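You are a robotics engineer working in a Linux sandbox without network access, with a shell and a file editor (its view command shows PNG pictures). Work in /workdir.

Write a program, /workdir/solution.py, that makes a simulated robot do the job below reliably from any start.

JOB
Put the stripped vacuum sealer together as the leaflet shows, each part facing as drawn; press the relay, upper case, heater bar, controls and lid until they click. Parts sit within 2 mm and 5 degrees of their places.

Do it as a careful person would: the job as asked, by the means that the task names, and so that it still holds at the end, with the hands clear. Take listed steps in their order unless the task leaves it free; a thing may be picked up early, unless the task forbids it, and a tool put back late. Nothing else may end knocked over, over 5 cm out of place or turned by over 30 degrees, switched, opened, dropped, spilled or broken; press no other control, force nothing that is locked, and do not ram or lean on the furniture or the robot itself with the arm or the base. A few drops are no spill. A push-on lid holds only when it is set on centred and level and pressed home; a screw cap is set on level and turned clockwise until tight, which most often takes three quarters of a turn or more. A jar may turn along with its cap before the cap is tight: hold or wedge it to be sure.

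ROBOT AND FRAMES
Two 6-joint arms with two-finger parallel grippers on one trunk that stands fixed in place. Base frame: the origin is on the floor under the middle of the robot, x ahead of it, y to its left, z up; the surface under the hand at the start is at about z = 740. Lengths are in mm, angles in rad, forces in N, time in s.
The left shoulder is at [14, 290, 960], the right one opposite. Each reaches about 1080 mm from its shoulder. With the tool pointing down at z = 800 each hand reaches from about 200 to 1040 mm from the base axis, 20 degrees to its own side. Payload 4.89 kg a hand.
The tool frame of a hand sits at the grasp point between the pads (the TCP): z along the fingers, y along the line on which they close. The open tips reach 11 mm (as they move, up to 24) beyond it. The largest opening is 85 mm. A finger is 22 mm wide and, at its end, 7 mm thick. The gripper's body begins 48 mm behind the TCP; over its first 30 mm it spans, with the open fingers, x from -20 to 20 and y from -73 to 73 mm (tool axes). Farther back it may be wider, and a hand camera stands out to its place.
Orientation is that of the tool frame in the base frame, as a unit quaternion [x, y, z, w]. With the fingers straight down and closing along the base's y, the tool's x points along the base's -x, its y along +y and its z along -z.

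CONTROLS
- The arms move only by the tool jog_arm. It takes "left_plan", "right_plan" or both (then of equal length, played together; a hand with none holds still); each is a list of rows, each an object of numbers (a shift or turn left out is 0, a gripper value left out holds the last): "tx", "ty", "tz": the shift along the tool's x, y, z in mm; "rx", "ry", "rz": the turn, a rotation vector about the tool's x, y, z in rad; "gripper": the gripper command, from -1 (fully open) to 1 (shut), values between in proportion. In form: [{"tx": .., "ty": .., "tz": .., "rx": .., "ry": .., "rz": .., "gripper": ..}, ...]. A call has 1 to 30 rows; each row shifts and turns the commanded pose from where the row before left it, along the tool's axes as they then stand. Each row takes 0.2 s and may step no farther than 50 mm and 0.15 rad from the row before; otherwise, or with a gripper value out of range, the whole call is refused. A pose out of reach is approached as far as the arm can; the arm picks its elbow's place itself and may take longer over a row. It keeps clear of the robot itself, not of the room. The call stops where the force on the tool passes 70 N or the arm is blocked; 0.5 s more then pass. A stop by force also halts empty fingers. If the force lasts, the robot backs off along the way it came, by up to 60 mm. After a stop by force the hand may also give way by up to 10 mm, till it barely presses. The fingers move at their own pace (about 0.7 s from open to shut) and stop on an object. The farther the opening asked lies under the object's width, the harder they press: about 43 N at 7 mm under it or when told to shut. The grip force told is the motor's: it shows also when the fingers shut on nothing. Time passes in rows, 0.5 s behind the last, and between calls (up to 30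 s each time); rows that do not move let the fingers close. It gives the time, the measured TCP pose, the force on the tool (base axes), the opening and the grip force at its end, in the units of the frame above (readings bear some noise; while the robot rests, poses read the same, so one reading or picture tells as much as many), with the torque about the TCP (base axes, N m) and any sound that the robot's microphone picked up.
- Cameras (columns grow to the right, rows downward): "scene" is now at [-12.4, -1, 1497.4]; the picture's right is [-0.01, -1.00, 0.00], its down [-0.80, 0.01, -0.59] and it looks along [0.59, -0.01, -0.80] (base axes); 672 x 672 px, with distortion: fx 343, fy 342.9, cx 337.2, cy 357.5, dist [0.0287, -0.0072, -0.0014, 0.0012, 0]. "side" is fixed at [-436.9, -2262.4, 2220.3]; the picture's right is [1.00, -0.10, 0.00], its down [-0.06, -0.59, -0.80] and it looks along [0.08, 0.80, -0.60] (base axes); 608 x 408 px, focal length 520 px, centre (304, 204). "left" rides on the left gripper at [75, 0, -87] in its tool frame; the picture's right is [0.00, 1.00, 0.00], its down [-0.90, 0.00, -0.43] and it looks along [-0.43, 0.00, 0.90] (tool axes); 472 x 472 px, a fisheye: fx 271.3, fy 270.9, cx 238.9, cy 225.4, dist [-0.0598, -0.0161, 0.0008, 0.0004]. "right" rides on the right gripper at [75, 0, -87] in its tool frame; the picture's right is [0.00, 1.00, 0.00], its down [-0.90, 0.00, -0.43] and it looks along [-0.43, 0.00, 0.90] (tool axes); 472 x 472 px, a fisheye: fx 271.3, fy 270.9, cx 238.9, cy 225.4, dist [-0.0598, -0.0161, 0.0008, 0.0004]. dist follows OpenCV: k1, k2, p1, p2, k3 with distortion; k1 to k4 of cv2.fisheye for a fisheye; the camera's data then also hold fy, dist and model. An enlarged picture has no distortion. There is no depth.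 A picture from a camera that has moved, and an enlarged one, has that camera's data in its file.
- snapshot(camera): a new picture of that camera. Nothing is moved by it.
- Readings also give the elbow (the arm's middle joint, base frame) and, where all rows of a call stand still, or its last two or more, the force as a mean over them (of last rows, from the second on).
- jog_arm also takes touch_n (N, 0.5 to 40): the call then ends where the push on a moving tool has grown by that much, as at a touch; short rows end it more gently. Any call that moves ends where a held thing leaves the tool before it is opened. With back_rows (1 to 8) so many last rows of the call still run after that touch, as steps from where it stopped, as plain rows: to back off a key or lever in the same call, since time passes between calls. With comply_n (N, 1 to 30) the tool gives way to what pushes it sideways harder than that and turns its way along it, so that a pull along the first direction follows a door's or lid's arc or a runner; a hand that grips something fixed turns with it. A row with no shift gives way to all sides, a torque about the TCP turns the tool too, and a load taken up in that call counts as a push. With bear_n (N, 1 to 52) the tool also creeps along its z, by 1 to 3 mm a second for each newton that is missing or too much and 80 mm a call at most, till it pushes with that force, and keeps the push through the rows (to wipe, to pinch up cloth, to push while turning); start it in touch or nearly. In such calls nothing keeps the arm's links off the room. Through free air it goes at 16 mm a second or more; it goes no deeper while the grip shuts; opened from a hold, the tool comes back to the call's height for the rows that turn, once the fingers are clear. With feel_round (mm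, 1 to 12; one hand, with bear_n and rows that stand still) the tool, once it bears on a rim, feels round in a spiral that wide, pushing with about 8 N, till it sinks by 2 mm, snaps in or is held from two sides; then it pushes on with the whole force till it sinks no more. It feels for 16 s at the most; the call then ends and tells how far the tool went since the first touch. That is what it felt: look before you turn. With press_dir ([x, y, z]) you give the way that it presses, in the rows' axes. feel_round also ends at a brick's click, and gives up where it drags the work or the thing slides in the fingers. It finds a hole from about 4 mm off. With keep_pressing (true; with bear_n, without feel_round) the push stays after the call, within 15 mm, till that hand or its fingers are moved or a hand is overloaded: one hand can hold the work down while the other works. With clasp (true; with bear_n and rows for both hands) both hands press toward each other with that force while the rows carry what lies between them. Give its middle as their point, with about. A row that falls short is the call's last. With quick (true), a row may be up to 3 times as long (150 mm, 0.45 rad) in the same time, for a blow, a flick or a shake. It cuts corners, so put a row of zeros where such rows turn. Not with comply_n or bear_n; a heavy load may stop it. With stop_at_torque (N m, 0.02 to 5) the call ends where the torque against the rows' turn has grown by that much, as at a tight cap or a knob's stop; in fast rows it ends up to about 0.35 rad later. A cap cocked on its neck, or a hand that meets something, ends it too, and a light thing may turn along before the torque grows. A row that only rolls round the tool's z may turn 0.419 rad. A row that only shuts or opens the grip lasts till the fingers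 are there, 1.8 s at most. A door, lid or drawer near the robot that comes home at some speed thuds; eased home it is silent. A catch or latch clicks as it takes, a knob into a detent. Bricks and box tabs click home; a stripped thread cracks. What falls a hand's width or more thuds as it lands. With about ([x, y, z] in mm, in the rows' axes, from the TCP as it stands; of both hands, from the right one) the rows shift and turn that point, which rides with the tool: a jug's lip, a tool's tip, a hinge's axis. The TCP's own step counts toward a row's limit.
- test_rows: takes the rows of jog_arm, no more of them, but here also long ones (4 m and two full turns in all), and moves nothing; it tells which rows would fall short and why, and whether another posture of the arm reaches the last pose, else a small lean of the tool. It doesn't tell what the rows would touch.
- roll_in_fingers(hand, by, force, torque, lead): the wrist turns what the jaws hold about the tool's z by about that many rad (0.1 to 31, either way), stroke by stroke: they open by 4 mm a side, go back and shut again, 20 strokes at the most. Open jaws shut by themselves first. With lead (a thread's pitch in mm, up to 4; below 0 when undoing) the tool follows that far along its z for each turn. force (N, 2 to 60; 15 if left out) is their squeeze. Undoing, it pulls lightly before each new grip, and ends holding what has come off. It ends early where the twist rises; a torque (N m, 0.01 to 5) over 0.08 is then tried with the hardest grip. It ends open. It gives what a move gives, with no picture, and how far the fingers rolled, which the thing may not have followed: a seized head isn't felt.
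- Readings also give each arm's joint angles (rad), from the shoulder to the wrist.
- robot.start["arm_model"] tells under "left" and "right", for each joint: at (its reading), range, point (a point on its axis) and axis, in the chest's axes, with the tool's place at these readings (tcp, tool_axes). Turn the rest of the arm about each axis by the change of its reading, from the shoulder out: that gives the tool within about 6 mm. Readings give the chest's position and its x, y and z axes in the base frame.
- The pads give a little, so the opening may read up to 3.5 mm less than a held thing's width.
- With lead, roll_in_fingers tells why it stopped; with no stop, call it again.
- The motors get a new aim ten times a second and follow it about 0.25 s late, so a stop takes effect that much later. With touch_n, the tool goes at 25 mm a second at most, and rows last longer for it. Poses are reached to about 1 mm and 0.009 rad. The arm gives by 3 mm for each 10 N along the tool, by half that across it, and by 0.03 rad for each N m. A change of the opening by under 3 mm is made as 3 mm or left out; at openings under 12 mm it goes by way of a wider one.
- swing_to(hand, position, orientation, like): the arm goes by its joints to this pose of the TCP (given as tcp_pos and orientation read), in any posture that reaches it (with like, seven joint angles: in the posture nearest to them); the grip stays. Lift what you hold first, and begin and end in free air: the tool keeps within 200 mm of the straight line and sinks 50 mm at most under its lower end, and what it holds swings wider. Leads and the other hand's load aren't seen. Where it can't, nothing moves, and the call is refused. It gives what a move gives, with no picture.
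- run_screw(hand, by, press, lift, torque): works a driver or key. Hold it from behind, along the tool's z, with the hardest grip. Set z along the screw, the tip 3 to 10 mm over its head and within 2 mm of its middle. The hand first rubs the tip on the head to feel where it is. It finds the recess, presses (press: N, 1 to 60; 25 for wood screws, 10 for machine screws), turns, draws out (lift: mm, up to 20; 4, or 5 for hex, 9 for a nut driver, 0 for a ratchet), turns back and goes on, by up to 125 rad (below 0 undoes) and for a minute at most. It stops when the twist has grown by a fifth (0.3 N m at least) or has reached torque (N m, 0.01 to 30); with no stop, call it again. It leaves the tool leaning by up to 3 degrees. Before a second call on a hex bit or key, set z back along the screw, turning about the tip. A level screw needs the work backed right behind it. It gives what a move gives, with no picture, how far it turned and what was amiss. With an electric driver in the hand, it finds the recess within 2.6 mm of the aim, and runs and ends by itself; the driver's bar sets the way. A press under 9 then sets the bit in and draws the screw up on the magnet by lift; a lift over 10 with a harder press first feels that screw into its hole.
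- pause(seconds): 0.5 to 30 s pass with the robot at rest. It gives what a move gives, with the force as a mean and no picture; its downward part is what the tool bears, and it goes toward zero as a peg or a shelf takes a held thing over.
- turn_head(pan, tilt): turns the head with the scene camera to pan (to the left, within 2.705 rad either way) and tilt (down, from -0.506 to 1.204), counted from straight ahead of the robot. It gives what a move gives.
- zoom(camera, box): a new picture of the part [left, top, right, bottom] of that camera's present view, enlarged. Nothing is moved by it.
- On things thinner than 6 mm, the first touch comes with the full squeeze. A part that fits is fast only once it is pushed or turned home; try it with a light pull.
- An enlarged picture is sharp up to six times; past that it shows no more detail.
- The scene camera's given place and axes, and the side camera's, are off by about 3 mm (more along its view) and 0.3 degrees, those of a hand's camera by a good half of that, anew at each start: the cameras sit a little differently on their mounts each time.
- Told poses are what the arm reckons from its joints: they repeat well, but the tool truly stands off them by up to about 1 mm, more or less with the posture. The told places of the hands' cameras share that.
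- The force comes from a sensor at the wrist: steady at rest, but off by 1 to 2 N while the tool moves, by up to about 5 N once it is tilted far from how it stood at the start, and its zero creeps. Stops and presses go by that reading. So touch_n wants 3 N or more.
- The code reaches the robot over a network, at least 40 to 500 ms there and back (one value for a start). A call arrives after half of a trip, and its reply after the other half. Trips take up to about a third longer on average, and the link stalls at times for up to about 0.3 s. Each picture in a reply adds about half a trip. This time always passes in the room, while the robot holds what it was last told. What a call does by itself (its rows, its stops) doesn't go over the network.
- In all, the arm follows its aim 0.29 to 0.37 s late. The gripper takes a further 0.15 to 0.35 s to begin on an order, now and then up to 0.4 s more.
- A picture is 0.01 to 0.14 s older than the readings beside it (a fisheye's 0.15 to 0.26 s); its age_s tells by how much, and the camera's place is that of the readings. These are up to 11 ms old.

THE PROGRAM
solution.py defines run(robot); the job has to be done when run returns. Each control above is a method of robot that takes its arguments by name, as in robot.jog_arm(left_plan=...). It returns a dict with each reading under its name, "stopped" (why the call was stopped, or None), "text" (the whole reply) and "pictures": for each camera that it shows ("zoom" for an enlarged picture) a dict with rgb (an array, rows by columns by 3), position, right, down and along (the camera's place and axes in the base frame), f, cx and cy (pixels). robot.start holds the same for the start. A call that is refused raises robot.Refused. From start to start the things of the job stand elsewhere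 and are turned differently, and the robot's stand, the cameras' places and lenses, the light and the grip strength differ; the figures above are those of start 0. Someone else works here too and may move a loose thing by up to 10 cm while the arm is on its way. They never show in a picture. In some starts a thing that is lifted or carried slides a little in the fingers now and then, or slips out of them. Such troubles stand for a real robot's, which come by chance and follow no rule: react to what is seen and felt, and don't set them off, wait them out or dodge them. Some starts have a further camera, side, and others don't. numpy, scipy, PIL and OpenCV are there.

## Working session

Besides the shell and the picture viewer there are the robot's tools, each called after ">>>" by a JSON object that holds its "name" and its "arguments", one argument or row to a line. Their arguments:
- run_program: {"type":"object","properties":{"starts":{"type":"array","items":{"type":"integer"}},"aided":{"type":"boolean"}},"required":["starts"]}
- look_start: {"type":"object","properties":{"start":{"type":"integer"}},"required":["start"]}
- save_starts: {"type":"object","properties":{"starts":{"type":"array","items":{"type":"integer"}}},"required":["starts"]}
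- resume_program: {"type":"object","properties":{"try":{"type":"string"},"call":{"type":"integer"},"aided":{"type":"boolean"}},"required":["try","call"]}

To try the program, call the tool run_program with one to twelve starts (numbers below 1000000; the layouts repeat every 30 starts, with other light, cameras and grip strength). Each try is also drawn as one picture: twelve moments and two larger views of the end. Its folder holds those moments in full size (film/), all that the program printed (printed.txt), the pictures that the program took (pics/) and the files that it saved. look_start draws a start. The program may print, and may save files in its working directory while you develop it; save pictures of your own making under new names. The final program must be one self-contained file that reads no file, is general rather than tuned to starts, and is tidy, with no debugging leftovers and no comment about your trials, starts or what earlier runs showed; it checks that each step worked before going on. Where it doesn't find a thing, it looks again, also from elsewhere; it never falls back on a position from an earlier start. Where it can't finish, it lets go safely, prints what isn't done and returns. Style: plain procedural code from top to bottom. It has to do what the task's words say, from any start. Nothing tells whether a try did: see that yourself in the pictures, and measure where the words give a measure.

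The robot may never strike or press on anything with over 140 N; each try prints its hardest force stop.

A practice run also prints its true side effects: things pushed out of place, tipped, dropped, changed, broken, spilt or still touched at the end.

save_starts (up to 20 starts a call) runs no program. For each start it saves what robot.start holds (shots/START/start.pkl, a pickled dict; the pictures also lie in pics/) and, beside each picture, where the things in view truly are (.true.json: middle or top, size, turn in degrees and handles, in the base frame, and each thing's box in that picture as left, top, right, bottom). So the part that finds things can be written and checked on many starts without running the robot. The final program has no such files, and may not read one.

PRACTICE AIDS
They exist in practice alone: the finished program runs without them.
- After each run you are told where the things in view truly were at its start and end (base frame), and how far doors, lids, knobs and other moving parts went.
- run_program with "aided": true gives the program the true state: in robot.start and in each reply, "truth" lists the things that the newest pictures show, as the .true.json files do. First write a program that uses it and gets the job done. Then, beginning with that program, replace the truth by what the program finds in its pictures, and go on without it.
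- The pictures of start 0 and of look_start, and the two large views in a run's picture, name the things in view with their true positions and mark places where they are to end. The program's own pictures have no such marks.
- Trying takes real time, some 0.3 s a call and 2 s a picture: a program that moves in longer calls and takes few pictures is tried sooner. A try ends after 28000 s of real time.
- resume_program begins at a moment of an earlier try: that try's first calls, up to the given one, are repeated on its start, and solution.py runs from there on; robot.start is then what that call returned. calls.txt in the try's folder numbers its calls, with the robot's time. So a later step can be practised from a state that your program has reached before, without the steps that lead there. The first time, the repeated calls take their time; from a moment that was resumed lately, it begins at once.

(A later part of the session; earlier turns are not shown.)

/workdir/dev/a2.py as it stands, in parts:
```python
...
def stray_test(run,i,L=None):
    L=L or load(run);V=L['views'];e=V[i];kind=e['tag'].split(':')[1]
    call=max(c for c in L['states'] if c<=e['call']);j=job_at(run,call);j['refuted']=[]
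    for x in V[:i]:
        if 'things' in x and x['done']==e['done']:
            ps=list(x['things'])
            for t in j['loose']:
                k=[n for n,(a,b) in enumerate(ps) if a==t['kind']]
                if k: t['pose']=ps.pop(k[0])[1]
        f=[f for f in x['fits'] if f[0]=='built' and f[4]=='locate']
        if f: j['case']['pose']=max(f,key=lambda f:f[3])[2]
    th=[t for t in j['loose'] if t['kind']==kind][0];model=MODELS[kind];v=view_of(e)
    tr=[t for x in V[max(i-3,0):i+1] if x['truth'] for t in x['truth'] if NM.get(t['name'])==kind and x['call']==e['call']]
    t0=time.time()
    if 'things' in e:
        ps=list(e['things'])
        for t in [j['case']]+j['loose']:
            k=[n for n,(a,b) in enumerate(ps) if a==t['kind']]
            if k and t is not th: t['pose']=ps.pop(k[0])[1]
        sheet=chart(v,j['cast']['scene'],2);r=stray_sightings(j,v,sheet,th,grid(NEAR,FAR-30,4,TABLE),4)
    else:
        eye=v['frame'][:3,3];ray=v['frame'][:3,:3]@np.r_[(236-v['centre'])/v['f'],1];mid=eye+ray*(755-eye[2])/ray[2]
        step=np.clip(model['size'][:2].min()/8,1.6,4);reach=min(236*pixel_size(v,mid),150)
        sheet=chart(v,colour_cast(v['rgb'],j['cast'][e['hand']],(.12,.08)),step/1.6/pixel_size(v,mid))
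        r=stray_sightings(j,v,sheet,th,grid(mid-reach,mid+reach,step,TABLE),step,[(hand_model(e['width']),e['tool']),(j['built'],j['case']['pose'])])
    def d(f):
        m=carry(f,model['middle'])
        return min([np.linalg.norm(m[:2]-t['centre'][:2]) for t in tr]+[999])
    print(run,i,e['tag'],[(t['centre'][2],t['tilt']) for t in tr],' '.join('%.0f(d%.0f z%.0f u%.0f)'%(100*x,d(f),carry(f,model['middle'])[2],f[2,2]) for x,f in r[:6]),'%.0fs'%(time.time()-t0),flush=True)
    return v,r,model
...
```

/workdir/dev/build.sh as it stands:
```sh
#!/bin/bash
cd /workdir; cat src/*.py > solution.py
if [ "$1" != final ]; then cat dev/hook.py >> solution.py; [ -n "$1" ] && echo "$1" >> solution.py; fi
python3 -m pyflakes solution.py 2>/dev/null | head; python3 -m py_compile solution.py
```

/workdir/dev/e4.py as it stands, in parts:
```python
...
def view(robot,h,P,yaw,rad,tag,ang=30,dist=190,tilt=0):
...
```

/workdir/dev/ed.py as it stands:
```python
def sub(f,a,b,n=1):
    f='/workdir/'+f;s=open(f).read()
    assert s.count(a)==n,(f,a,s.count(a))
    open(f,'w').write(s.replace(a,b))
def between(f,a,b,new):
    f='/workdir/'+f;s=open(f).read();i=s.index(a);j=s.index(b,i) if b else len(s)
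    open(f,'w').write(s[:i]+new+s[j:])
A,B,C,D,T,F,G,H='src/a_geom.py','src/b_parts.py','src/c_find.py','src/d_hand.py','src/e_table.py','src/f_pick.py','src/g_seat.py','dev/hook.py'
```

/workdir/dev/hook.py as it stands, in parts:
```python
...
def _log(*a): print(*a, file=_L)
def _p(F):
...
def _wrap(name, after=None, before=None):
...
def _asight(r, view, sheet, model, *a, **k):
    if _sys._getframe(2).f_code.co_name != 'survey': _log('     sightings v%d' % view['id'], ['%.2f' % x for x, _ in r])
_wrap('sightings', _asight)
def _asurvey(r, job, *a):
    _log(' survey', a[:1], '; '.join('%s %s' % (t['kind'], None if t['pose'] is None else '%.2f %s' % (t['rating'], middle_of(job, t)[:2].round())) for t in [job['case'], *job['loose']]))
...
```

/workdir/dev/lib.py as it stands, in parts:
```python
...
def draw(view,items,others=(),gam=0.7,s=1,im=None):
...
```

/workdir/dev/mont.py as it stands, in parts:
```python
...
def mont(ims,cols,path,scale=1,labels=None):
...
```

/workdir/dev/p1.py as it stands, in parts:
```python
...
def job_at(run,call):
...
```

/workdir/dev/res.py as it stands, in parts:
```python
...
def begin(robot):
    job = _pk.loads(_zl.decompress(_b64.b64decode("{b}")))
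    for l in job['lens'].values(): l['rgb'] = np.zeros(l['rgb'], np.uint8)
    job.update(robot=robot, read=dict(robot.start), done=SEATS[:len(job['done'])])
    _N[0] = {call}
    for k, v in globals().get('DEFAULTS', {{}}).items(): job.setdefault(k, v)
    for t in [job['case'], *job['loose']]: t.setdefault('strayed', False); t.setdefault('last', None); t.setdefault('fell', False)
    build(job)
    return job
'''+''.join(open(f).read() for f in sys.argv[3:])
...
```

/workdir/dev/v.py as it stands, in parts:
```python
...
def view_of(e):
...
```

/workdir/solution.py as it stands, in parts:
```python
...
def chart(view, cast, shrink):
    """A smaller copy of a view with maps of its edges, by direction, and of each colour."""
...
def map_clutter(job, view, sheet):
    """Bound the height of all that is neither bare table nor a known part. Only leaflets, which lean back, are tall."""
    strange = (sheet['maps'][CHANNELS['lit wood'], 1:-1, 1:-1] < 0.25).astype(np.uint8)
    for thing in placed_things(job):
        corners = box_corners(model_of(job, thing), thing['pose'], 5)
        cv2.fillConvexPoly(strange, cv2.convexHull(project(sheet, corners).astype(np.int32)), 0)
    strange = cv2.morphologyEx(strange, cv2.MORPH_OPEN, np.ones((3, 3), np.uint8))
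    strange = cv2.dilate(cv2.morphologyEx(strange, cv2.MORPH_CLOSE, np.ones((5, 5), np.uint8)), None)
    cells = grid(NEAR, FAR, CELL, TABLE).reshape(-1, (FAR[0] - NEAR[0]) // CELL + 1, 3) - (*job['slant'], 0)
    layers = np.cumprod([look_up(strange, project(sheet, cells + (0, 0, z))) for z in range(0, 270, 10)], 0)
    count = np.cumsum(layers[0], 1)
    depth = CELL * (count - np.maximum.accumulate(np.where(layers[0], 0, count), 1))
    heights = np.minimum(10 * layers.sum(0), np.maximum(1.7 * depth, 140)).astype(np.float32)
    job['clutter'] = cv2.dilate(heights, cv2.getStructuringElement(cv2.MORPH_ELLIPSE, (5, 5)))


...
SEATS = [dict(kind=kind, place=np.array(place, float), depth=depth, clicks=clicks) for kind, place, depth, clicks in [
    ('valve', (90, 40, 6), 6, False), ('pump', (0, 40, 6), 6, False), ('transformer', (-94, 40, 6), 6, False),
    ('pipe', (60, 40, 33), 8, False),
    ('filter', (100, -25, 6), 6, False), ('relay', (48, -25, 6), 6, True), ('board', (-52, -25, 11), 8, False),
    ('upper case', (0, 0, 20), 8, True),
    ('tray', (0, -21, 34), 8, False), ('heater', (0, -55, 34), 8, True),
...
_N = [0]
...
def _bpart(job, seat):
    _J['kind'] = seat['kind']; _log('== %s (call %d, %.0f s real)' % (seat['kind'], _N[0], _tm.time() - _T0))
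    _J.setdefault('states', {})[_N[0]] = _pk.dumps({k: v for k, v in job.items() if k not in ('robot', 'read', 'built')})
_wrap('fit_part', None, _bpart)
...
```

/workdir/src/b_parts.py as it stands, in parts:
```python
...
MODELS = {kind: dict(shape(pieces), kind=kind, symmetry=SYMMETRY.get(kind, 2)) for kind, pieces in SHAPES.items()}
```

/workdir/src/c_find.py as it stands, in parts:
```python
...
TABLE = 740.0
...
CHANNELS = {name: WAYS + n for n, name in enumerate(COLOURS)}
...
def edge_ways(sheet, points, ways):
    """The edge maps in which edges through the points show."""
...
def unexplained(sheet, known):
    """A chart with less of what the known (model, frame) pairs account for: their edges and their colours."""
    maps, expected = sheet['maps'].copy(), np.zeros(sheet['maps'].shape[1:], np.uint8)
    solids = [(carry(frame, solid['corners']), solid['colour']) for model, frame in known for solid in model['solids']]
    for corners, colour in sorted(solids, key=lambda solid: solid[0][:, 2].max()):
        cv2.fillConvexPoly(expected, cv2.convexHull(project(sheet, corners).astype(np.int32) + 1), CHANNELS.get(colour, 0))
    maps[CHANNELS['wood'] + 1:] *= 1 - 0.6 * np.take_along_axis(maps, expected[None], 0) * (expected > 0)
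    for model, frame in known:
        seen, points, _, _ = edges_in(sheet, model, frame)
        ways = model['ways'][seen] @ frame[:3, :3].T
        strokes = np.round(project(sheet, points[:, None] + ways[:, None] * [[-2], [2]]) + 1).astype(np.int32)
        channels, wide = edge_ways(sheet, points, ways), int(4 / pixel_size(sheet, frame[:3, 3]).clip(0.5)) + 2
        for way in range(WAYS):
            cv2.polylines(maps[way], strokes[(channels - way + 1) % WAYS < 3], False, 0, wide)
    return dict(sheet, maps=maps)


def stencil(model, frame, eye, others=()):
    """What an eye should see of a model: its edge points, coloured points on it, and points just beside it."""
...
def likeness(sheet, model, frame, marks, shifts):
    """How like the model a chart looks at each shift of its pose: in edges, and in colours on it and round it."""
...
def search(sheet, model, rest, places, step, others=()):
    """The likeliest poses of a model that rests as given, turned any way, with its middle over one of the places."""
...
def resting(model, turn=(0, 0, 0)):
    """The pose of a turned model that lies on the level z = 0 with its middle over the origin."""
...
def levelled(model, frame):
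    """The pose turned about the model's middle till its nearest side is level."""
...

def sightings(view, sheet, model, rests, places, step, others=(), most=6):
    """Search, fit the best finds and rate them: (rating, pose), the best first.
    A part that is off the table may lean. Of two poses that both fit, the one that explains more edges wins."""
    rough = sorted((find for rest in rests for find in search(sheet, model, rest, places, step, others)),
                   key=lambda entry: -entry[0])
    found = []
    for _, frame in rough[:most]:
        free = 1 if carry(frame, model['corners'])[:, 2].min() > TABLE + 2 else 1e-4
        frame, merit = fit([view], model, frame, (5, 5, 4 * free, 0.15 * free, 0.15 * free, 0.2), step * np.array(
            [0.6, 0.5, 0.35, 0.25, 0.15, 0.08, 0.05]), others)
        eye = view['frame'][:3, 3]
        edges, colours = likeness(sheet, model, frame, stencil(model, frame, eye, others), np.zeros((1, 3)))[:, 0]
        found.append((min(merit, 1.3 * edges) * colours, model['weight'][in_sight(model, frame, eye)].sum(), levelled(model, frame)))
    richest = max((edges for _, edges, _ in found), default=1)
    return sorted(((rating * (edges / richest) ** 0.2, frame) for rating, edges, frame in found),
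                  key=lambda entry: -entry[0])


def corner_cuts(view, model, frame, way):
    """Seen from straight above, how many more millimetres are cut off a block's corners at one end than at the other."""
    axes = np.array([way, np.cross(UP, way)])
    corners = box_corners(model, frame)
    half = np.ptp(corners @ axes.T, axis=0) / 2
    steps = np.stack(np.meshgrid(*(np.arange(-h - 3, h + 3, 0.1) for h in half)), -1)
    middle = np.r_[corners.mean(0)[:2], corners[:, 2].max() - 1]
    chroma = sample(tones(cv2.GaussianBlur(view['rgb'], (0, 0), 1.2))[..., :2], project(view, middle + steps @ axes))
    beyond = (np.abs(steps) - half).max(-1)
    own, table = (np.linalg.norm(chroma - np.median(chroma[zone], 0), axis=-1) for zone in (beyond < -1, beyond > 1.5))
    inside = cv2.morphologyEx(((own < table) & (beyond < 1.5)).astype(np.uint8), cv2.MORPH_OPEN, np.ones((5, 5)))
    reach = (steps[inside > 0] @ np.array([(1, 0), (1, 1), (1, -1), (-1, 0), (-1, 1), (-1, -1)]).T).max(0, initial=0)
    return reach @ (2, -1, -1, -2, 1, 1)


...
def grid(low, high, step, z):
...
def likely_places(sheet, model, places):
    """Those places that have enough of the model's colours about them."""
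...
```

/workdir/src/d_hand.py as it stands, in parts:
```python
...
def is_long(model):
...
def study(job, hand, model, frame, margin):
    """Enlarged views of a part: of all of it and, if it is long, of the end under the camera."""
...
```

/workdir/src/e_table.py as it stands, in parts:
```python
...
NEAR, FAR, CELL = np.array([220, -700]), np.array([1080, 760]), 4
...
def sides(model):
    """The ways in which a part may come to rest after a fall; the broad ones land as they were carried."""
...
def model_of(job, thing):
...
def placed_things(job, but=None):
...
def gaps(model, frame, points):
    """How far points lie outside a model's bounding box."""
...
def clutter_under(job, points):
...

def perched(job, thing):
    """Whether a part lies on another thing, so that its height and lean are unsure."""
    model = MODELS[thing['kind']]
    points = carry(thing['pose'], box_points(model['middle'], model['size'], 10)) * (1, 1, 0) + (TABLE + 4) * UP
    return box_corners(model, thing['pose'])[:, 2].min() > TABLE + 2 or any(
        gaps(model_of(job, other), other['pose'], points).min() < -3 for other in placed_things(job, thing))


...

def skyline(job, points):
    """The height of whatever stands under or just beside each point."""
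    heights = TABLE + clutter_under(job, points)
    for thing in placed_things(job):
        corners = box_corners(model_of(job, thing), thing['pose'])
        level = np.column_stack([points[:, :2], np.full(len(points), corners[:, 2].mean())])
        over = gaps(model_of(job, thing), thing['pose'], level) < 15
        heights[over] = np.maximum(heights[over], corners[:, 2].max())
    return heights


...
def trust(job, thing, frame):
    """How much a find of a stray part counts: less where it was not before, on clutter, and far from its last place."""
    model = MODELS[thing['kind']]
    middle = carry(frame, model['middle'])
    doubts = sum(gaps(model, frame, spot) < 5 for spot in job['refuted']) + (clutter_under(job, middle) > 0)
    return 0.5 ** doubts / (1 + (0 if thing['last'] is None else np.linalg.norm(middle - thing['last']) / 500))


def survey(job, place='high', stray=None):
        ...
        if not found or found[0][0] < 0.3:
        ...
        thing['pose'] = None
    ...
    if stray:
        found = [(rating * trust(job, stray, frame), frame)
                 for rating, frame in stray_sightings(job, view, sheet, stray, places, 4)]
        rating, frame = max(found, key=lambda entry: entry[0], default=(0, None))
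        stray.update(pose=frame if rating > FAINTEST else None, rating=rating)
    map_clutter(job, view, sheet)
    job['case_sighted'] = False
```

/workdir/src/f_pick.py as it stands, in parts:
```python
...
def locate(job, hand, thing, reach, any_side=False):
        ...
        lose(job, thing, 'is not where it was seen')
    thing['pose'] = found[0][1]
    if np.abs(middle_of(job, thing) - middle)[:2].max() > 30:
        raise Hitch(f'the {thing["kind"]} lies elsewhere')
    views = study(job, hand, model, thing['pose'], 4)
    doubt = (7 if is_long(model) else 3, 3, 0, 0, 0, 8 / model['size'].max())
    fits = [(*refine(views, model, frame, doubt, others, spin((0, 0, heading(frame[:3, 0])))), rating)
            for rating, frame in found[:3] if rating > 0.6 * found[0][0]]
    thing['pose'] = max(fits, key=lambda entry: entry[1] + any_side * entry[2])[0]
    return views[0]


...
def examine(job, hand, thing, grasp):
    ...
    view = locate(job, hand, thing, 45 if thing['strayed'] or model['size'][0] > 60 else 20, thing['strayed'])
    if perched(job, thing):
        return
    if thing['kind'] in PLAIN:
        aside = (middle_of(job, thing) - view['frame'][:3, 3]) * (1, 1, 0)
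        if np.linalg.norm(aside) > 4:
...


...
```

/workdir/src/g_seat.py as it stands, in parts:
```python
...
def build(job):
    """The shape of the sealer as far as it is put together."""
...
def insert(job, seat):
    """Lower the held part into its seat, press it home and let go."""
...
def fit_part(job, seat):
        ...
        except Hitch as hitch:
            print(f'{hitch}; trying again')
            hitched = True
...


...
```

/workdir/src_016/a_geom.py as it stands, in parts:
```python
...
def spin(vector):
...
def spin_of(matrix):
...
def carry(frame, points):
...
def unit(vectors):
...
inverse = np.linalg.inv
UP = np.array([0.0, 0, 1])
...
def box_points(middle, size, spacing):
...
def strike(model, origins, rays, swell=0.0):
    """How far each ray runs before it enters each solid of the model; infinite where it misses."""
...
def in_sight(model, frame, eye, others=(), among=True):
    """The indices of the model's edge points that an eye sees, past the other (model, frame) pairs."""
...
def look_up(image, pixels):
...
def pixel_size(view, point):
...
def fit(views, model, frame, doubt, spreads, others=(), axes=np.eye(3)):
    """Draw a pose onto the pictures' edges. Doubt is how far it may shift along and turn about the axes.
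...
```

View /workdir/pics/m.png

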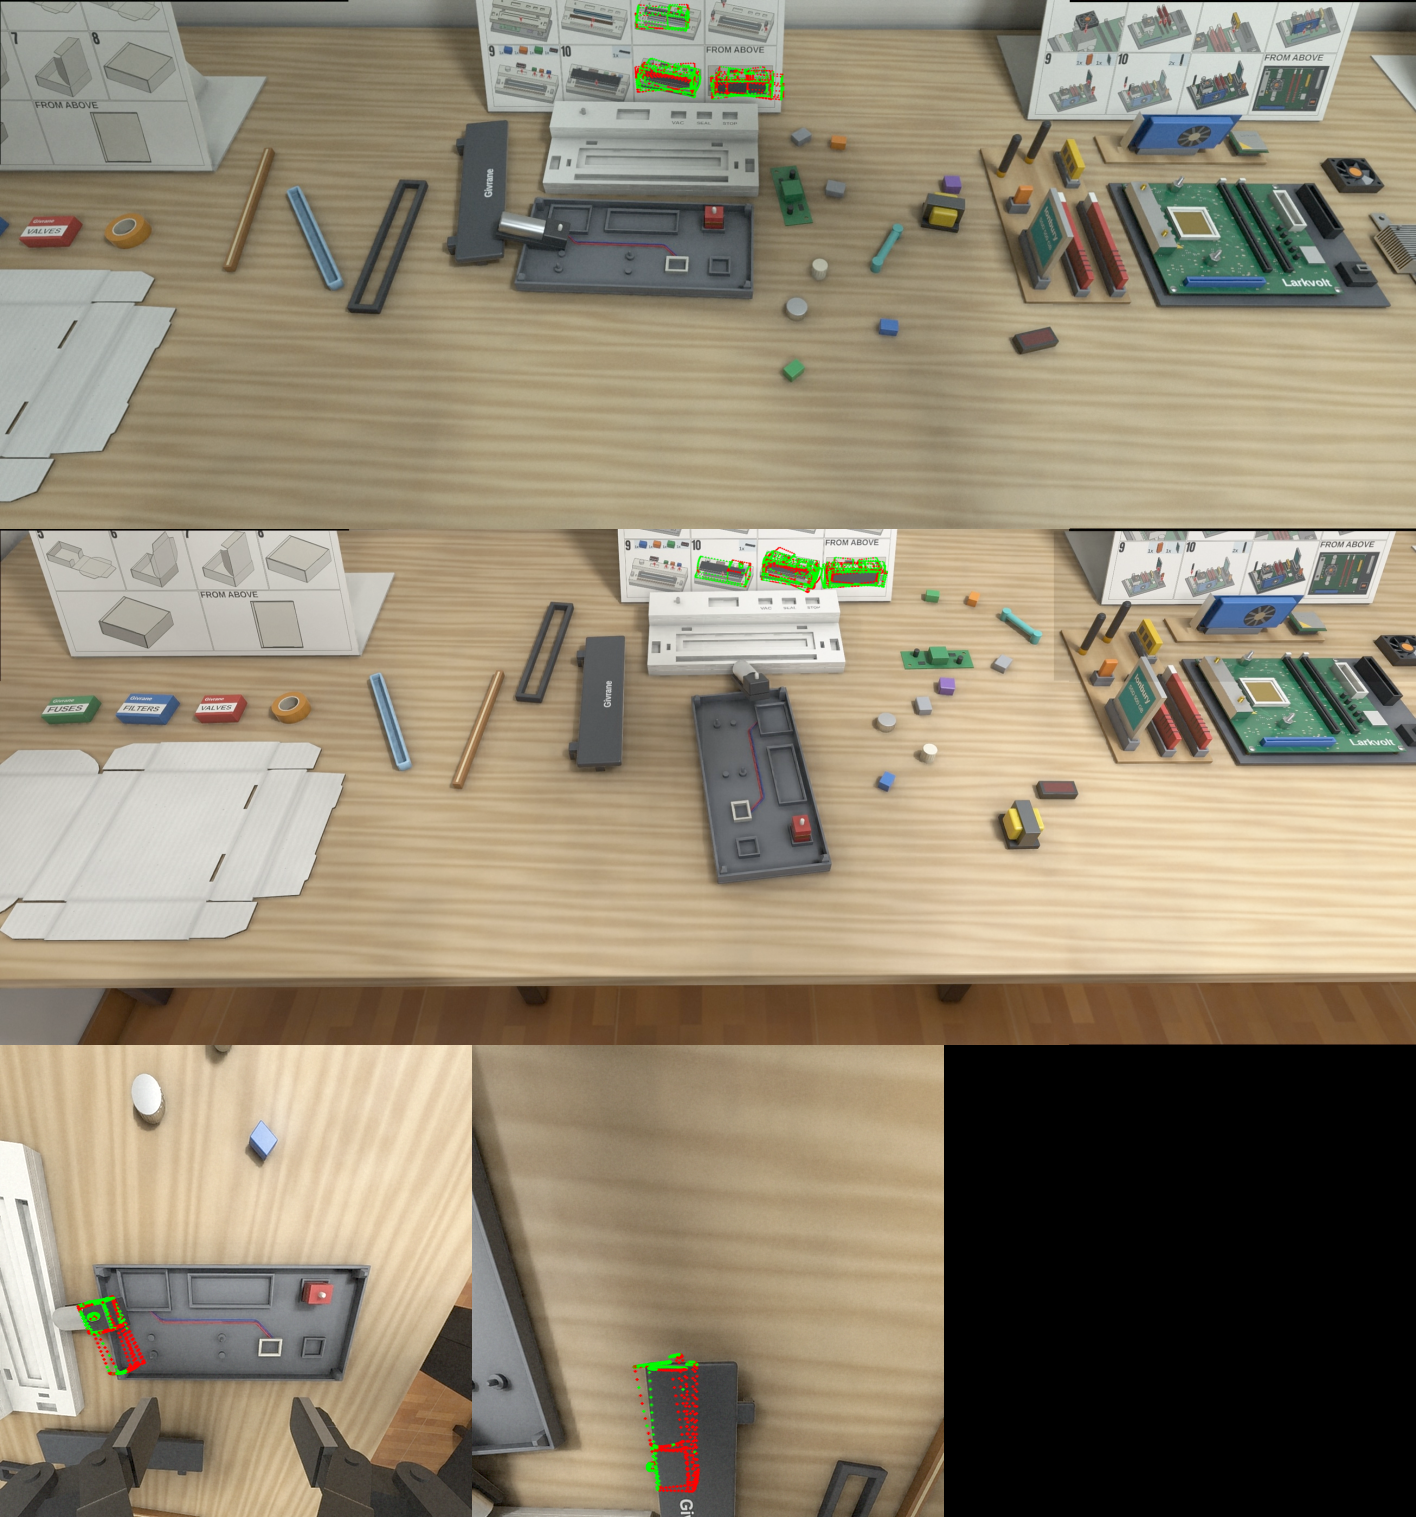

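```bash
cd /workdir/dev && cat > /tmp/e5.py <<'E'
from ed import *
between(C,"def sightings","def corner_cuts",'''def sightings(view, sheet, model, rests, places, step, others=(), most=6, play=1e-4):
    """Search, fit the best finds and rate them: (rating, pose), the best first. With a play of 1, their height and
    lean are fitted too. Of two poses that both fit, the one that explains more edges wins."""
    rough, found, eye = [], [], view['frame'][:3, 3]
    for _, frame in sorted((find for rest in rests for find in search(sheet, model, rest, places, step, others)),
                           key=lambda entry: -entry[0]):
        if len(rough) < most and sum(np.linalg.norm(carry(frame - other, model['middle'])) < 30 for other in rough) < 8:
            rough.append(frame)
    for frame in rough:
        frame, merit = fit([view], model, frame, (5, 5, 5 * play, 0.15 * play, 0.15 * play, 0.2), step * np.array(
            [0.6, 0.5, 0.35, 0.25, 0.15, 0.08, 0.05]), others)
        edges, colours = likeness(sheet, model, frame, stencil(model, frame, eye, others), np.zeros((1, 3)))[:, 0]
        found.append((min(merit, 1.3 * edges) * colours, model['weight'][in_sight(model, frame, eye)].sum(), frame))
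    richest = max((edges for _, edges, _ in found), default=1)
    return sorted(((rating * (edges / richest) ** 0.2, frame) for rating, edges, frame in found),
                  key=lambda entry: -entry[0])


''')
sub(C,"""        channels, wide = edge_ways(sheet, points, ways), int(4 / pixel_size(sheet, frame[:3, 3]).clip(0.5)) + 2
""","""        channels, wide = edge_ways(sheet, points, ways), int(4 / pixel_size(sheet, frame[:3, 3]).clip(0.5)) + 2
""")
between(T,"def perched","def skyline",'''def overlaps(job, thing, frame):
    """Whether a part at a pose would reach over or touch another thing."""
    model = MODELS[thing['kind']]
    points = carry(frame, box_points(model['middle'], model['size'], 10)) * (1, 1, 0) + (TABLE + 4) * UP
    return any(gaps(model_of(job, other), other['pose'], points).min() < 0 for other in placed_things(job, thing))


def perched(job, thing):
    """Whether a part may lie on another thing, so that its height and lean are unsure."""
    return thing['strayed'] and overlaps(job, thing, thing['pose'])


def stray_sightings(job, view, sheet, thing, places, step, others=()):
    """Search for a part that may lie on any of its sides, also leaning on other things or on top of them."""
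    model, eye = MODELS[thing['kind']], view['frame'][:3, 3]
    known = [(model_of(job, other), other['pose']) for other in placed_things(job, thing)]
    sheet = unexplained(sheet, known)
    places = likely_places(sheet, model, places)
    rays, reach = unit(places - eye), np.linalg.norm(places - eye, axis=1)
    near = np.zeros(len(places), bool)
    for other, frame in known:
        for first in range(0, len(places) * is_long(other), 1000):
            some = slice(first, first + 1000)
            hits = strike(other, carry(inverse(frame), eye)[None], rays[some] @ frame[:3, :3])
            reach[some] = np.minimum(reach[some], hits.min(1))
            near[some] |= gaps(other, frame, eye + reach[some, None] * rays[some]) < model['size'].max() / 3
    lean = 0.17 if is_long(model) else 0.35
    leaning = [resting(model, spin_of(spin((0, by, 0)) @ rest[:3, :3])) for rest in sides(model) for by in (0, -lean, lean)]
    aloft = sightings(view, sheet, model, leaning, (eye + reach[:, None] * rays)[near], step, others, 20, 1)
    found = sightings(view, sheet, model, sides(model), places, step, others, 16) + [
        (rating, frame) for rating, frame in aloft if overlaps(job, thing, levelled(model, frame))]
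    return sorted(found, key=lambda entry: -entry[0])


''')
sub(T,"""        found = [(rating * trust(job, stray, frame), frame)
                 for rating, frame in stray_sightings(job, view, sheet, stray, places, 4)]
""","""        places = places[look_up(job['fixtures'], (places[:, :2] + job['slant'] - NEAR) / CELL) < 60]
        found = [(rating * trust(job, stray, frame), levelled(MODELS[stray['kind']], frame))
                 for rating, frame in stray_sightings(job, view, sheet, stray, places, 4)]
""")
sub(T,"    job['case_sighted'] = False\n","    job.setdefault('fixtures', job['clutter'])\n    job['case_sighted'] = False\n")
sub(T,"""    doubts = sum(gaps(model, frame, spot) < 5 for spot in job['refuted']) + (clutter_under(job, middle) > 0)
""","""    doubts = sum(gaps(model, frame, spot) < 5 for spot in job['refuted'])
""")
sub(T,"less where it was not before, on clutter, and far","less where it has been looked for in vain, and far")
sub(F,"    thing['pose'] = found[0][1]\n    if np.abs","    thing['pose'] = levelled(model, found[0][1])\n    if np.abs")
sub(F,"    views = study(job, hand, model, thing['pose'], 4)\n    doubt","    if perched(job, thing):\n        return view\n    views = study(job, hand, model, thing['pose'], 4)\n    doubt")
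sub(F,"for rating, frame in found[:3] if rating > 0.6 * found[0][0]]","for rating, frame in found[:3] if rating > 0.6 * found[0][0] and not (any_side and overlaps(job, thing, frame))]")
sub(F,"    thing['pose'] = max(fits, key=lambda entry: entry[1] + any_side * entry[2])[0]","    thing['pose'] = max(fits, key=lambda entry: entry[1] + any_side * entry[2], default=found[0][::-1])[0]")
sub('dev/res.py',"    build(job)\n    return job","    job.setdefault('fixtures', job['clutter'])\n    build(job)\n    return job")
sub('dev/a2.py',"r=stray_sightings(j,v,sheet,th,grid(NEAR,FAR-30,4,TABLE),4)","pl=grid(NEAR,FAR-30,4,TABLE);pl=pl[look_up(V[4]['clutter'],(pl[:,:2]+j['slant']-NEAR)/CELL)<60];r=stray_sightings(j,v,sheet,th,pl,4)")
sub('dev/a2.py',"u%.0f)'","u%.1f)'")
sub(H,"if _sys._getframe(2).f_code.co_name != 'survey': _log(","if _sys._getframe(2).f_code.co_name not in ('survey', 'stray_sightings'): _log(")
sub(H,"_wrap('sightings', _asight)","_wrap('sightings', _asight)\n_wrap('stray_sightings', lambda r, job, view, sheet, thing, *a: _log('     sightings v%d' % view['id'], ['%.2f' % x for x, _ in r[:6]], r and _p(r[0][1]), [(t['centre'], t['yaw'], t['tilt']) for t in _J.get('truth', []) if thing['kind'] in t['name']]))")
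E
python3 -c "import sys;sys.path.insert(0,'.');exec(open('/tmp/e5.py').read())" && ./build.sh
python3 a2.py 017_start9 23,27,41,44,45,50 > /tmp/o1 2>&1 & python3 a2.py 017_start0 11,14,34,37,38,40 > /tmp/o2 2>&1; wait; cat /tmp/o1 /tmp/o2; grep survey ../runs/017_start0/log.txt | grep -o 'lid .*'; grep -A3 'sightings v38' ../runs/017_start0/log.txt | cut -c1-150
```

```text
017_start9 23 survey:valve [(762.0, 90)] 35(d4 z763 u0.0) 33(d16 z749 u0.0) 32(d8 z757 u0.1) 31(d12 z757 u0.1) 28(d14 z751 u0.0) 28(d13 z749 u0.0) 2s
017_start9 27 locate:valve [(762.0, 90)] 44(d1 z764 u0.0) 39(d1 z764 u0.0) 35(d1 z762 u-0.1) 34(d1 z766 u0.0) 31(d3 z761 u-0.2) 27(d1 z749 u0.0) 2s
017_start9 41 survey:pump [(775.0, 18)] 24(d10 z789 u0.9) 22(d312 z754 u-0.0) 20(d261 z812 u-0.0) 18(d751 z754 u-0.0) 18(d221 z812 u-0.0) 18(d261 z811 u0.0) 27s
017_start9 44 locate:pump [(775.0, 18)] 27(d1 z777 u1.0) 22(d2 z777 u0.9) 21(d8 z757 u1.0) 19(d18 z757 u1.0) 19(d4 z767 u1.0) 19(d25 z772 u-0.0) 12s
017_start9 45 locate:pump [(775.0, 18)] 6(d163 z764 u-0.3) 5(d136 z761 u-0.1) 5(d211 z773 u-0.0) 5(d220 z757 u1.0) 5(d159 z776 u1.0) 5(d205 z754 u-0.0) 7s
017_start9 50 locate:pump [(775.0, 18)] 5(d247 z782 u-0.1) 4(d227 z782 u1.0) 4(d239 z780 u-0.1) 4(d254 z757 u1.0) 4(d144 z758 u1.0) 4(d282 z775 u0.1) 16s
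017_start0 11 survey:valve [(757.0, 90)] 44(d4 z762 u0.0) 43(d5 z751 u0.0) 39(d6 z764 u-0.1) 35(d3 z751 u0.0) 34(d14 z766 u0.0) 33(d11 z762 u0.0) 3s
017_start0 14 locate:valve [(757.0, 90)] 30(d0 z758 u0.0) 30(d1 z758 u0.0) 29(d3 z761 u0.0) 28(d3 z751 u0.0) 28(d3 z751 u0.0) 28(d1 z756 u0.0) 2s
017_start0 34 survey:pump [(774.0, 24)] 27(d248 z754 u0.0) 24(d175 z813 u0.9) 23(d179 z813 u0.1) 22(d178 z809 u-0.1) 22(d181 z811 u-0.1) 22(d187 z808 u0.0) 27s
017_start0 37 locate:pump [(774.0, 24)] 27(d1 z775 u0.9) 22(d6 z785 u0.9) 15(d3 z769 u0.1) 14(d31 z759 u1.0) 13(d9 z781 u-0.1) 13(d35 z758 u1.0) 12s
017_start0 38 locate:pump [(774.0, 24)] 9(d74 z777 u-0.1) 9(d189 z754 u0.0) 8(d72 z762 u0.0) 8(d191 z777 u-0.0) 8(d60 z754 u-0.0) 7(d191 z777 u-0.1) 6s
017_start0 40 locate:pump [(774.0, 24)] 26(d161 z749 u0.1) 25(d163 z756 u-0.0) 23(d162 z754 u-0.0) 21(d164 z755 u-0.1) 20(d162 z754 u-0.0) 19(d165 z772 u0.0) 6s
lid 0.70 [674. 160.]
lid 0.69 [671. 162.]
lid 0.71 [674. 160.]
     sightings v38 ['0.27', '0.26', '0.22', '0.20', '0.19', '0.19', '0.18', '0.18', '0.17', '0.14', '0.12', '0.11']
     best v39 locate pump m0.30 d[-0.2 -0.3 0.0 | -0.0 -0.0 1.7]
     best v39 locate pump m0.30 d[-0.5 -0.7 -0.0 | 0.0 0.0 3.6]
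     best v39 locate pump m0.50 d[0.8 -1.4 -0.0 | -0.0 0.0 1.6]
```

```bash
cd /workdir/dev && cat > q.py <<'E'
import lib
from a2 import *
keep={}
_u=unexplained
def ue(sheet,known):
    r=_u(sheet,known);keep.update(a=sheet,b=r,k=known);return r
lib.__dict__['unexplained']=ue
v,r,m=stray_test('017_start0',40)
a,b=keep['a']['maps'],keep['b']['maps']
ims=[draw(v,keep['k'])]+[cv2.resize(np.dstack([x]*3),(472,472)).__mul__(255).astype('u1') for x in (a[CHANNELS['dark']],a[CHANNELS['black']],b[CHANNELS['black']],b[:8].max(0))]
mont(ims,5,'/workdir/pics/m.png',0.7,['known','dark','black','black left','edges left'])
E
python3 q.py
```

```text
017_start0 40 locate:pump [(774.0, 24)] 26(d161 z749 u0.1) 25(d163 z756 u-0.0) 23(d162 z754 u-0.0) 21(d164 z755 u-0.1) 20(d162 z754 u-0.0) 19(d165 z772 u0.0) 7s
```

View /workdir/pics/m.png

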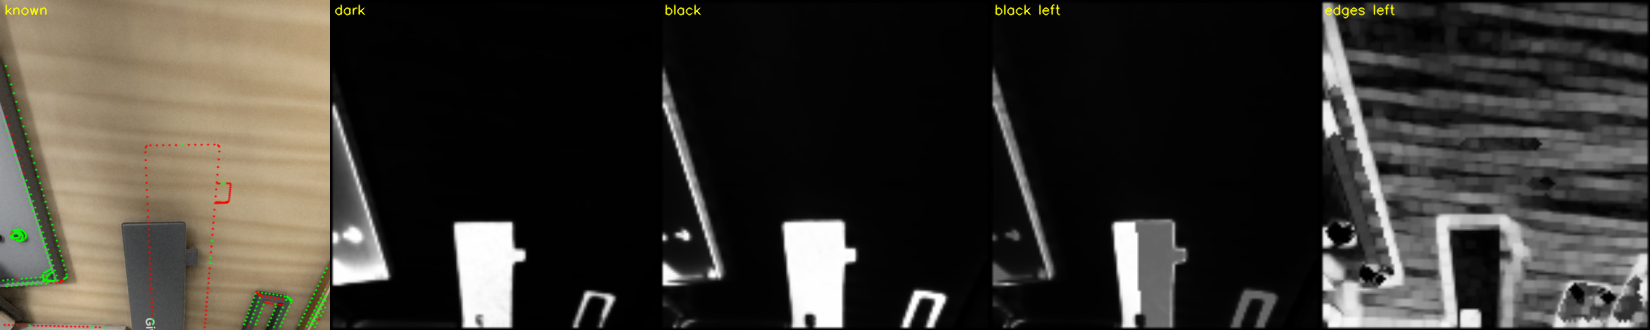

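```bash
cd /workdir/dev && cat > /tmp/e6.py <<'E'
from ed import *
sub(T,"""        places = places[look_up(job['fixtures'], (places[:, :2] + job['slant'] - NEAR) / CELL) < 60]
        found = [(rating * trust(job, stray, frame), levelled(MODELS[stray['kind']], frame))
                 for rating, frame in stray_sightings(job, view, sheet, stray, places, 4)]
""","""        foreground = dict(sheet, maps=sheet['maps'] * np.pad(1 - 0.6 * job['backdrop'].astype(np.float32), 1))
        found = [(rating * trust(job, stray, frame), levelled(MODELS[stray['kind']], frame))
                 for rating, frame in stray_sightings(job, view, foreground, stray, places, 4)]
""")
sub(T,"    job.setdefault('fixtures', job['clutter'])\n","")
sub(T,"    cells = grid(NEAR, FAR, CELL, TABLE)","    job.setdefault('backdrop', strange)\n    cells = grid(NEAR, FAR, CELL, TABLE)")
sub('dev/res.py',"    job.setdefault('fixtures', job['clutter'])\n","")
sub('dev/a2.py',"pl=pl[look_up(V[4]['clutter'],(pl[:,:2]+j['slant']-NEAR)/CELL)<60];","j0=job_at(run,18);j0.pop('backdrop',0);v0=view_of(V[4]);map_clutter(j0,v0,chart(v0,j['cast']['scene'],2));sheet=dict(sheet,maps=sheet['maps']*np.pad(1-.6*j0['backdrop'].astype('f4'),1));")
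sub(H,"_J.setdefault('states', {})[_N[0]] = _pk.dumps(","_J.setdefault('states', {})[_N[0]] = _pk.dumps(")
E
python3 -c "import sys;sys.path.insert(0,'.');exec(open('/tmp/e6.py').read())" && ./build.sh
python3 a2.py 017_start9 23,41 > /tmp/o1 2>&1 & python3 a2.py 017_start0 11,34 > /tmp/o2 2>&1; wait; cat /tmp/o1 /tmp/o2
cat > dropbuild.sh <<'E'
#!/bin/bash
# dropbuild.sh 'SEED=1;OVER=1;...'  (append the drop harness to solution.py)
cd /workdir; sed -i 's/for _ in range(20):/for _ in range(12):/' solution.py
(echo "import warnings;warnings.simplefilter('ignore');print=lambda *a:None"; echo "DROP_KINDS=[s['kind'] for s in SEATS if s['kind']!='upper case'];SEED=1;OVER=1;TILT=0.3;ROLL=()"; echo "$1"; cat dev/drop.py) >> solution.py
E
chmod +x dropbuild.sh; ./dropbuild.sh
```

```text
017_start9 23 survey:valve [(762.0, 90)] 35(d4 z763 u0.0) 33(d16 z749 u0.0) 32(d8 z757 u0.1) 31(d12 z757 u0.1) 28(d14 z751 u0.0) 28(d13 z749 u0.0) 3s
017_start9 41 survey:pump [(775.0, 18)] 24(d10 z789 u0.9) 19(d10 z790 u0.9) 18(d34 z770 u1.0) 16(d14 z758 u1.0) 15(d41 z763 u1.0) 14(d11 z777 u1.0) 32s
017_start0 11 survey:valve [(757.0, 90)] 44(d4 z762 u0.0) 43(d5 z751 u0.0) 39(d6 z764 u-0.1) 35(d3 z751 u0.0) 34(d14 z766 u0.0) 33(d11 z762 u0.0) 4s
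017_start0 34 survey:pump [(774.0, 24)] 26(d13 z791 u0.9) 18(d8 z791 u0.9) 17(d7 z771 u0.9) 16(d36 z756 u1.0) 16(d10 z784 u0.0) 14(d48 z753 u1.0) 33s
```

>>> {"name": "run_program", "arguments": {
  "starts": [9,0],
  "aided": true
}}

```text
start 9: the program crashed; ended at 5 s after 2 calls; force stops 0; side effects: none; picture: runs/018_start9/film.png
truly, at the start (base frame, mm): lower case middle [543.0, 89.0, 754.0], turned -92.0 degrees; transformer middle [595.0, -292.0, 759.0], turned -102.0 degrees; small pump middle [738.0, -255.0, 757.0], turned 79.0 degrees; air valve middle [305.0, -199.0, 757.0], turned 180.0 degrees; air filter middle [510.0, -130.0, 750.0], turned -36.0 degrees; air pipe middle [543.0, -216.0, 748.0], turned -32.0 degrees; control board middle [636.0, -104.0, 748.0], turned -171.0 degrees; drip tray middle [559.0, 496.0, 747.0], turned 34.0 degrees; oblong gasket middle [550.0, 399.0, 746.0], turned -3.0 degrees; relay middle [649.0, -316.0, 747.0], turned -91.0 degrees; upper case middle [701.0, 79.0, 766.0], turned -91.0 degrees; heater bar middle [608.0, 594.0, 746.0], turned -173.0 degrees; lid catch middle [737.0, -124.0, 746.0], turned 36.0 degrees; lid catch middle [641.0, -162.0, 746.0], turned 164.0 degrees; green key top middle [376.0, -91.0, 747.0], turned -50.0 degrees; orange key top middle [725.0, -175.0, 747.0], turned -99.0 degrees
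truly, at the end (base frame, mm): lower case middle [543.0, 89.0, 754.0], turned -92.0 degrees; transformer middle [595.0, -292.0, 759.0], turned -102.0 degrees; small pump middle [738.0, -255.0, 757.0], turned 79.0 degrees; air valve middle [305.0, -199.0, 757.0], turned 180.0 degrees; air filter middle [510.0, -130.0, 750.0], turned -36.0 degrees; air pipe middle [543.0, -216.0, 748.0], turned -32.0 degrees; control board middle [636.0, -104.0, 748.0], turned -171.0 degrees; drip tray middle [559.0, 496.0, 747.0], turned 34.0 degrees; oblong gasket middle [550.0, 399.0, 746.0], turned -3.0 degrees; relay middle [649.0, -316.0, 747.0], turned -91.0 degrees; upper case middle [701.0, 79.0, 766.0], turned -91.0 degrees; heater bar middle [608.0, 594.0, 746.0], turned -173.0 degrees; lid catch middle [737.0, -124.0, 746.0], turned 36.0 degrees; lid catch middle [641.0, -162.0, 746.0], turned 164.0 degrees; green key top middle [376.0, -91.0, 747.0], turned -50.0 degrees; orange key top middle [725.0, -175.0, 747.0], turned -99.0 degrees
Traceback (most recent call last):
  File "solution.py", line 1808, in run
    _run(_Rob(robot))
    ~~~~^^^^^^^^^^^^^
  File "solution.py", line 1724, in run
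    job = begin(robot)
  File "solution.py", line 1716, in begin
    park(job, hand, 'high')
    ~~~~^^^^^^^^^^^^^^^^^^^
  File "solution.py", line 1063, in park
    move(job, hand, [up, part_way, end], None if holding(job, hand) else 70, settle=True)
    ~~~~^^^^^^^^^^^^^^^^^^^^^^^^^^^^^^^^^^^^^^^^^^^^^^^^^^^^^^^^^^^^^^^^^^^^^^^^^^^^^^^^^
  File "solution.py", line 829, in move
    stopped = jog(job, hand, rows + [{}] * (2 * settle), **options)
  File "solution.py", line 1747, in g
    if after: after(r, *a, **k)
              ~~~~~^^^^^^^^^^^^
  File "solution.py", line 1764, in _ajog
    _log('   #%d t%.0f %s n%d %s -> %s y%.1f t%.1f F%s w%.1f/%.0f %s' % (_N[0], R['t'], hand[0], len(rows), o or '', F[:3, 3].round(1), np.degrees(y), np.degrees(t), R[hand + '_contact_force'], R[hand + '_width'], R[hand + '_gripper_force'], ' | '.join(txt)[:600]))
    ~~~~^^^^^^^^^^^^^^^^^^^^^^^^^^^^^^^^^^^^^^^^^^^^^^^^^^^^^^^^^^^^^^^^^^^^^^^^^^^^^^^^^^^^^^^^^^^^^^^^^^^^^^^^^^^^^^^^^^^^^^^^^^^^^^^^^^^^^^^^^^^^^^^^^^^^^^^^^^^^^^^^^^^^^^^^^^^^^^^^^^^^^^^^^^^^^^^^^^^^^^^^^^^^^^^^^^^^^^^^^^^^^^^^^^^^^^^^^^^^^^^^^^^^^^^^^^^^^^^^^
  File "solution.py", line 1738, in _log
    def _log(*a): print(*a, file=_L)
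                  ~~~~~^^^^^^^^^^^^^
TypeError: <lambda>() got an unexpected keyword argument 'file'

During handling of the above exception, another exception occurred:

Traceback (most recent call last):
  File "solution.py", line 1810, in run
    _log(_tb.format_exc()); print(_tb.format_exc()[-1200:])
    ~~~~^^^^^^^^^^^^^^^^^^
  File "solution.py", line 1738, in _log
    def _log(*a): print(*a, file=_L)
                  ~~~~~^^^^^^^^^^^^^
TypeError: <lambda>() got an unexpected keyword argument 'file'

start 0: the program crashed; ended at 5 s after 2 calls; force stops 0; side effects: none; picture: runs/018_start0/film.png
truly, at the start (base frame, mm): lower case middle [542.0, -50.0, 754.0], turned -173.0 degrees; transformer middle [463.0, -365.0, 759.0], turned -179.0 degrees; small pump middle [618.0, -453.0, 757.0], turned -41.0 degrees; air valve middle [508.0, -288.0, 757.0], turned -26.0 degrees; air filter middle [579.0, -276.0, 750.0], turned 5.0 degrees; air pipe middle [823.0, -459.0, 748.0], turned 33.0 degrees; control board middle [760.0, -324.0, 748.0], turned -89.0 degrees; drip tray middle [644.0, 440.0, 747.0], turned 27.0 degrees; oblong gasket middle [779.0, 247.0, 746.0], turned 173.0 degrees; relay middle [700.0, -324.0, 747.0], turned 82.0 degrees; upper case middle [796.0, -44.0, 766.0], turned -89.0 degrees; heater bar middle [632.0, 316.0, 746.0], turned -6.0 degrees; lid catch middle [665.0, -286.0, 746.0], turned 93.0 degrees; lid catch middle [745.0, -414.0, 746.0], turned 51.0 degrees; green key top middle [894.0, -340.0, 747.0], turned 78.0 degrees; orange key top middle [886.0, -403.0, 747.0], turned 154.0 degrees
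truly, at the end (base frame, mm): lower case middle [542.0, -50.0, 754.0], turned -173.0 degrees; transformer middle [463.0, -365.0, 759.0], turned -179.0 degrees; small pump middle [618.0, -453.0, 757.0], turned -41.0 degrees; air valve middle [508.0, -288.0, 757.0], turned -26.0 degrees; air filter middle [579.0, -276.0, 750.0], turned 5.0 degrees; air pipe middle [823.0, -459.0, 748.0], turned 33.0 degrees; control board middle [760.0, -324.0, 748.0], turned -89.0 degrees; drip tray middle [644.0, 440.0, 747.0], turned 27.0 degrees; oblong gasket middle [779.0, 247.0, 746.0], turned 173.0 degrees; relay middle [700.0, -324.0, 747.0], turned 82.0 degrees; upper case middle [796.0, -44.0, 766.0], turned -89.0 degrees; heater bar middle [632.0, 316.0, 746.0], turned -6.0 degrees; lid catch middle [665.0, -286.0, 746.0], turned 93.0 degrees; lid catch middle [745.0, -414.0, 746.0], turned 51.0 degrees; green key top middle [894.0, -340.0, 747.0], turned 78.0 degrees; orange key top middle [886.0, -403.0, 747.0], turned 154.0 degrees
Traceback (most recent call last):
  File "solution.py", line 1808, in run
    _run(_Rob(robot))
    ~~~~^^^^^^^^^^^^^
  File "solution.py", line 1724, in run
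    job = begin(robot)
  File "solution.py", line 1716, in begin
    park(job, hand, 'high')
    ~~~~^^^^^^^^^^^^^^^^^^^
  File "solution.py", line 1063, in park
    move(job, hand, [up, part_way, end], None if holding(job, hand) else 70, settle=True)
    ~~~~^^^^^^^^^^^^^^^^^^^^^^^^^^^^^^^^^^^^^^^^^^^^^^^^^^^^^^^^^^^^^^^^^^^^^^^^^^^^^^^^^
  File "solution.py", line 829, in move
    stopped = jog(job, hand, rows + [{}] * (2 * settle), **options)
  File "solution.py", line 1747, in g
    if after: after(r, *a, **k)
              ~~~~~^^^^^^^^^^^^
  File "solution.py", line 1764, in _ajog
    _log('   #%d t%.0f %s n%d %s -> %s y%.1f t%.1f F%s w%.1f/%.0f %s' % (_N[0], R['t'], hand[0], len(rows), o or '', F[:3, 3].round(1), np.degrees(y), np.degrees(t), R[hand + '_contact_force'], R[hand + '_width'], R[hand + '_gripper_force'], ' | '.join(txt)[:600]))
    ~~~~^^^^^^^^^^^^^^^^^^^^^^^^^^^^^^^^^^^^^^^^^^^^^^^^^^^^^^^^^^^^^^^^^^^^^^^^^^^^^^^^^^^^^^^^^^^^^^^^^^^^^^^^^^^^^^^^^^^^^^^^^^^^^^^^^^^^^^^^^^^^^^^^^^^^^^^^^^^^^^^^^^^^^^^^^^^^^^^^^^^^^^^^^^^^^^^^^^^^^^^^^^^^^^^^^^^^^^^^^^^^^^^^^^^^^^^^^^^^^^^^^^^^^^^^^^^^^^^^^
  File "solution.py", line 1738, in _log
    def _log(*a): print(*a, file=_L)
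                  ~~~~~^^^^^^^^^^^^^
TypeError: <lambda>() got an unexpected keyword argument 'file'

During handling of the above exception, another exception occurred:

Traceback (most recent call last):
  File "solution.py", line 1810, in run
    _log(_tb.format_exc()); print(_tb.format_exc()[-1200:])
    ~~~~^^^^^^^^^^^^^^^^^^
  File "solution.py", line 1738, in _log
    def _log(*a): print(*a, file=_L)
                  ~~~~~^^^^^^^^^^^^^
TypeError: <lambda>() got an unexpected keyword argument 'file'
```

```bash
cd /workdir && python3 dev/s.py 018 | sed -E 's/ [lhcC][0-9]{2}//g; s/ !dropped!//; s/; trying again//g' | cut -c1-900
```

```text
# 018_start0

# 018_start9
```

```bash
cd /workdir/dev && sed -i 's/;print=lambda \*a:None//' dropbuild.sh && sed -i "s|^cd /workdir; sed -i 's/for _ in range(20):/for _ in range(12):/' solution.py|cd /workdir; sed -i \"s/for _ in range(20):/for _ in range(12):/; /; trying again/d\" solution.py|" dropbuild.sh && sed -i 's/print(_tb.format_exc()\[-1200:\])/print(_tb.format_exc()[-400:])/' hook.py && ./build.sh && ./dropbuild.sh && python3 -m py_compile ../solution.py && grep -n -A2 'except Hitch as' ../solution.py
```

```text
1701:        except Hitch as hitch:
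1702-            hitched = True
1703-    return False
```

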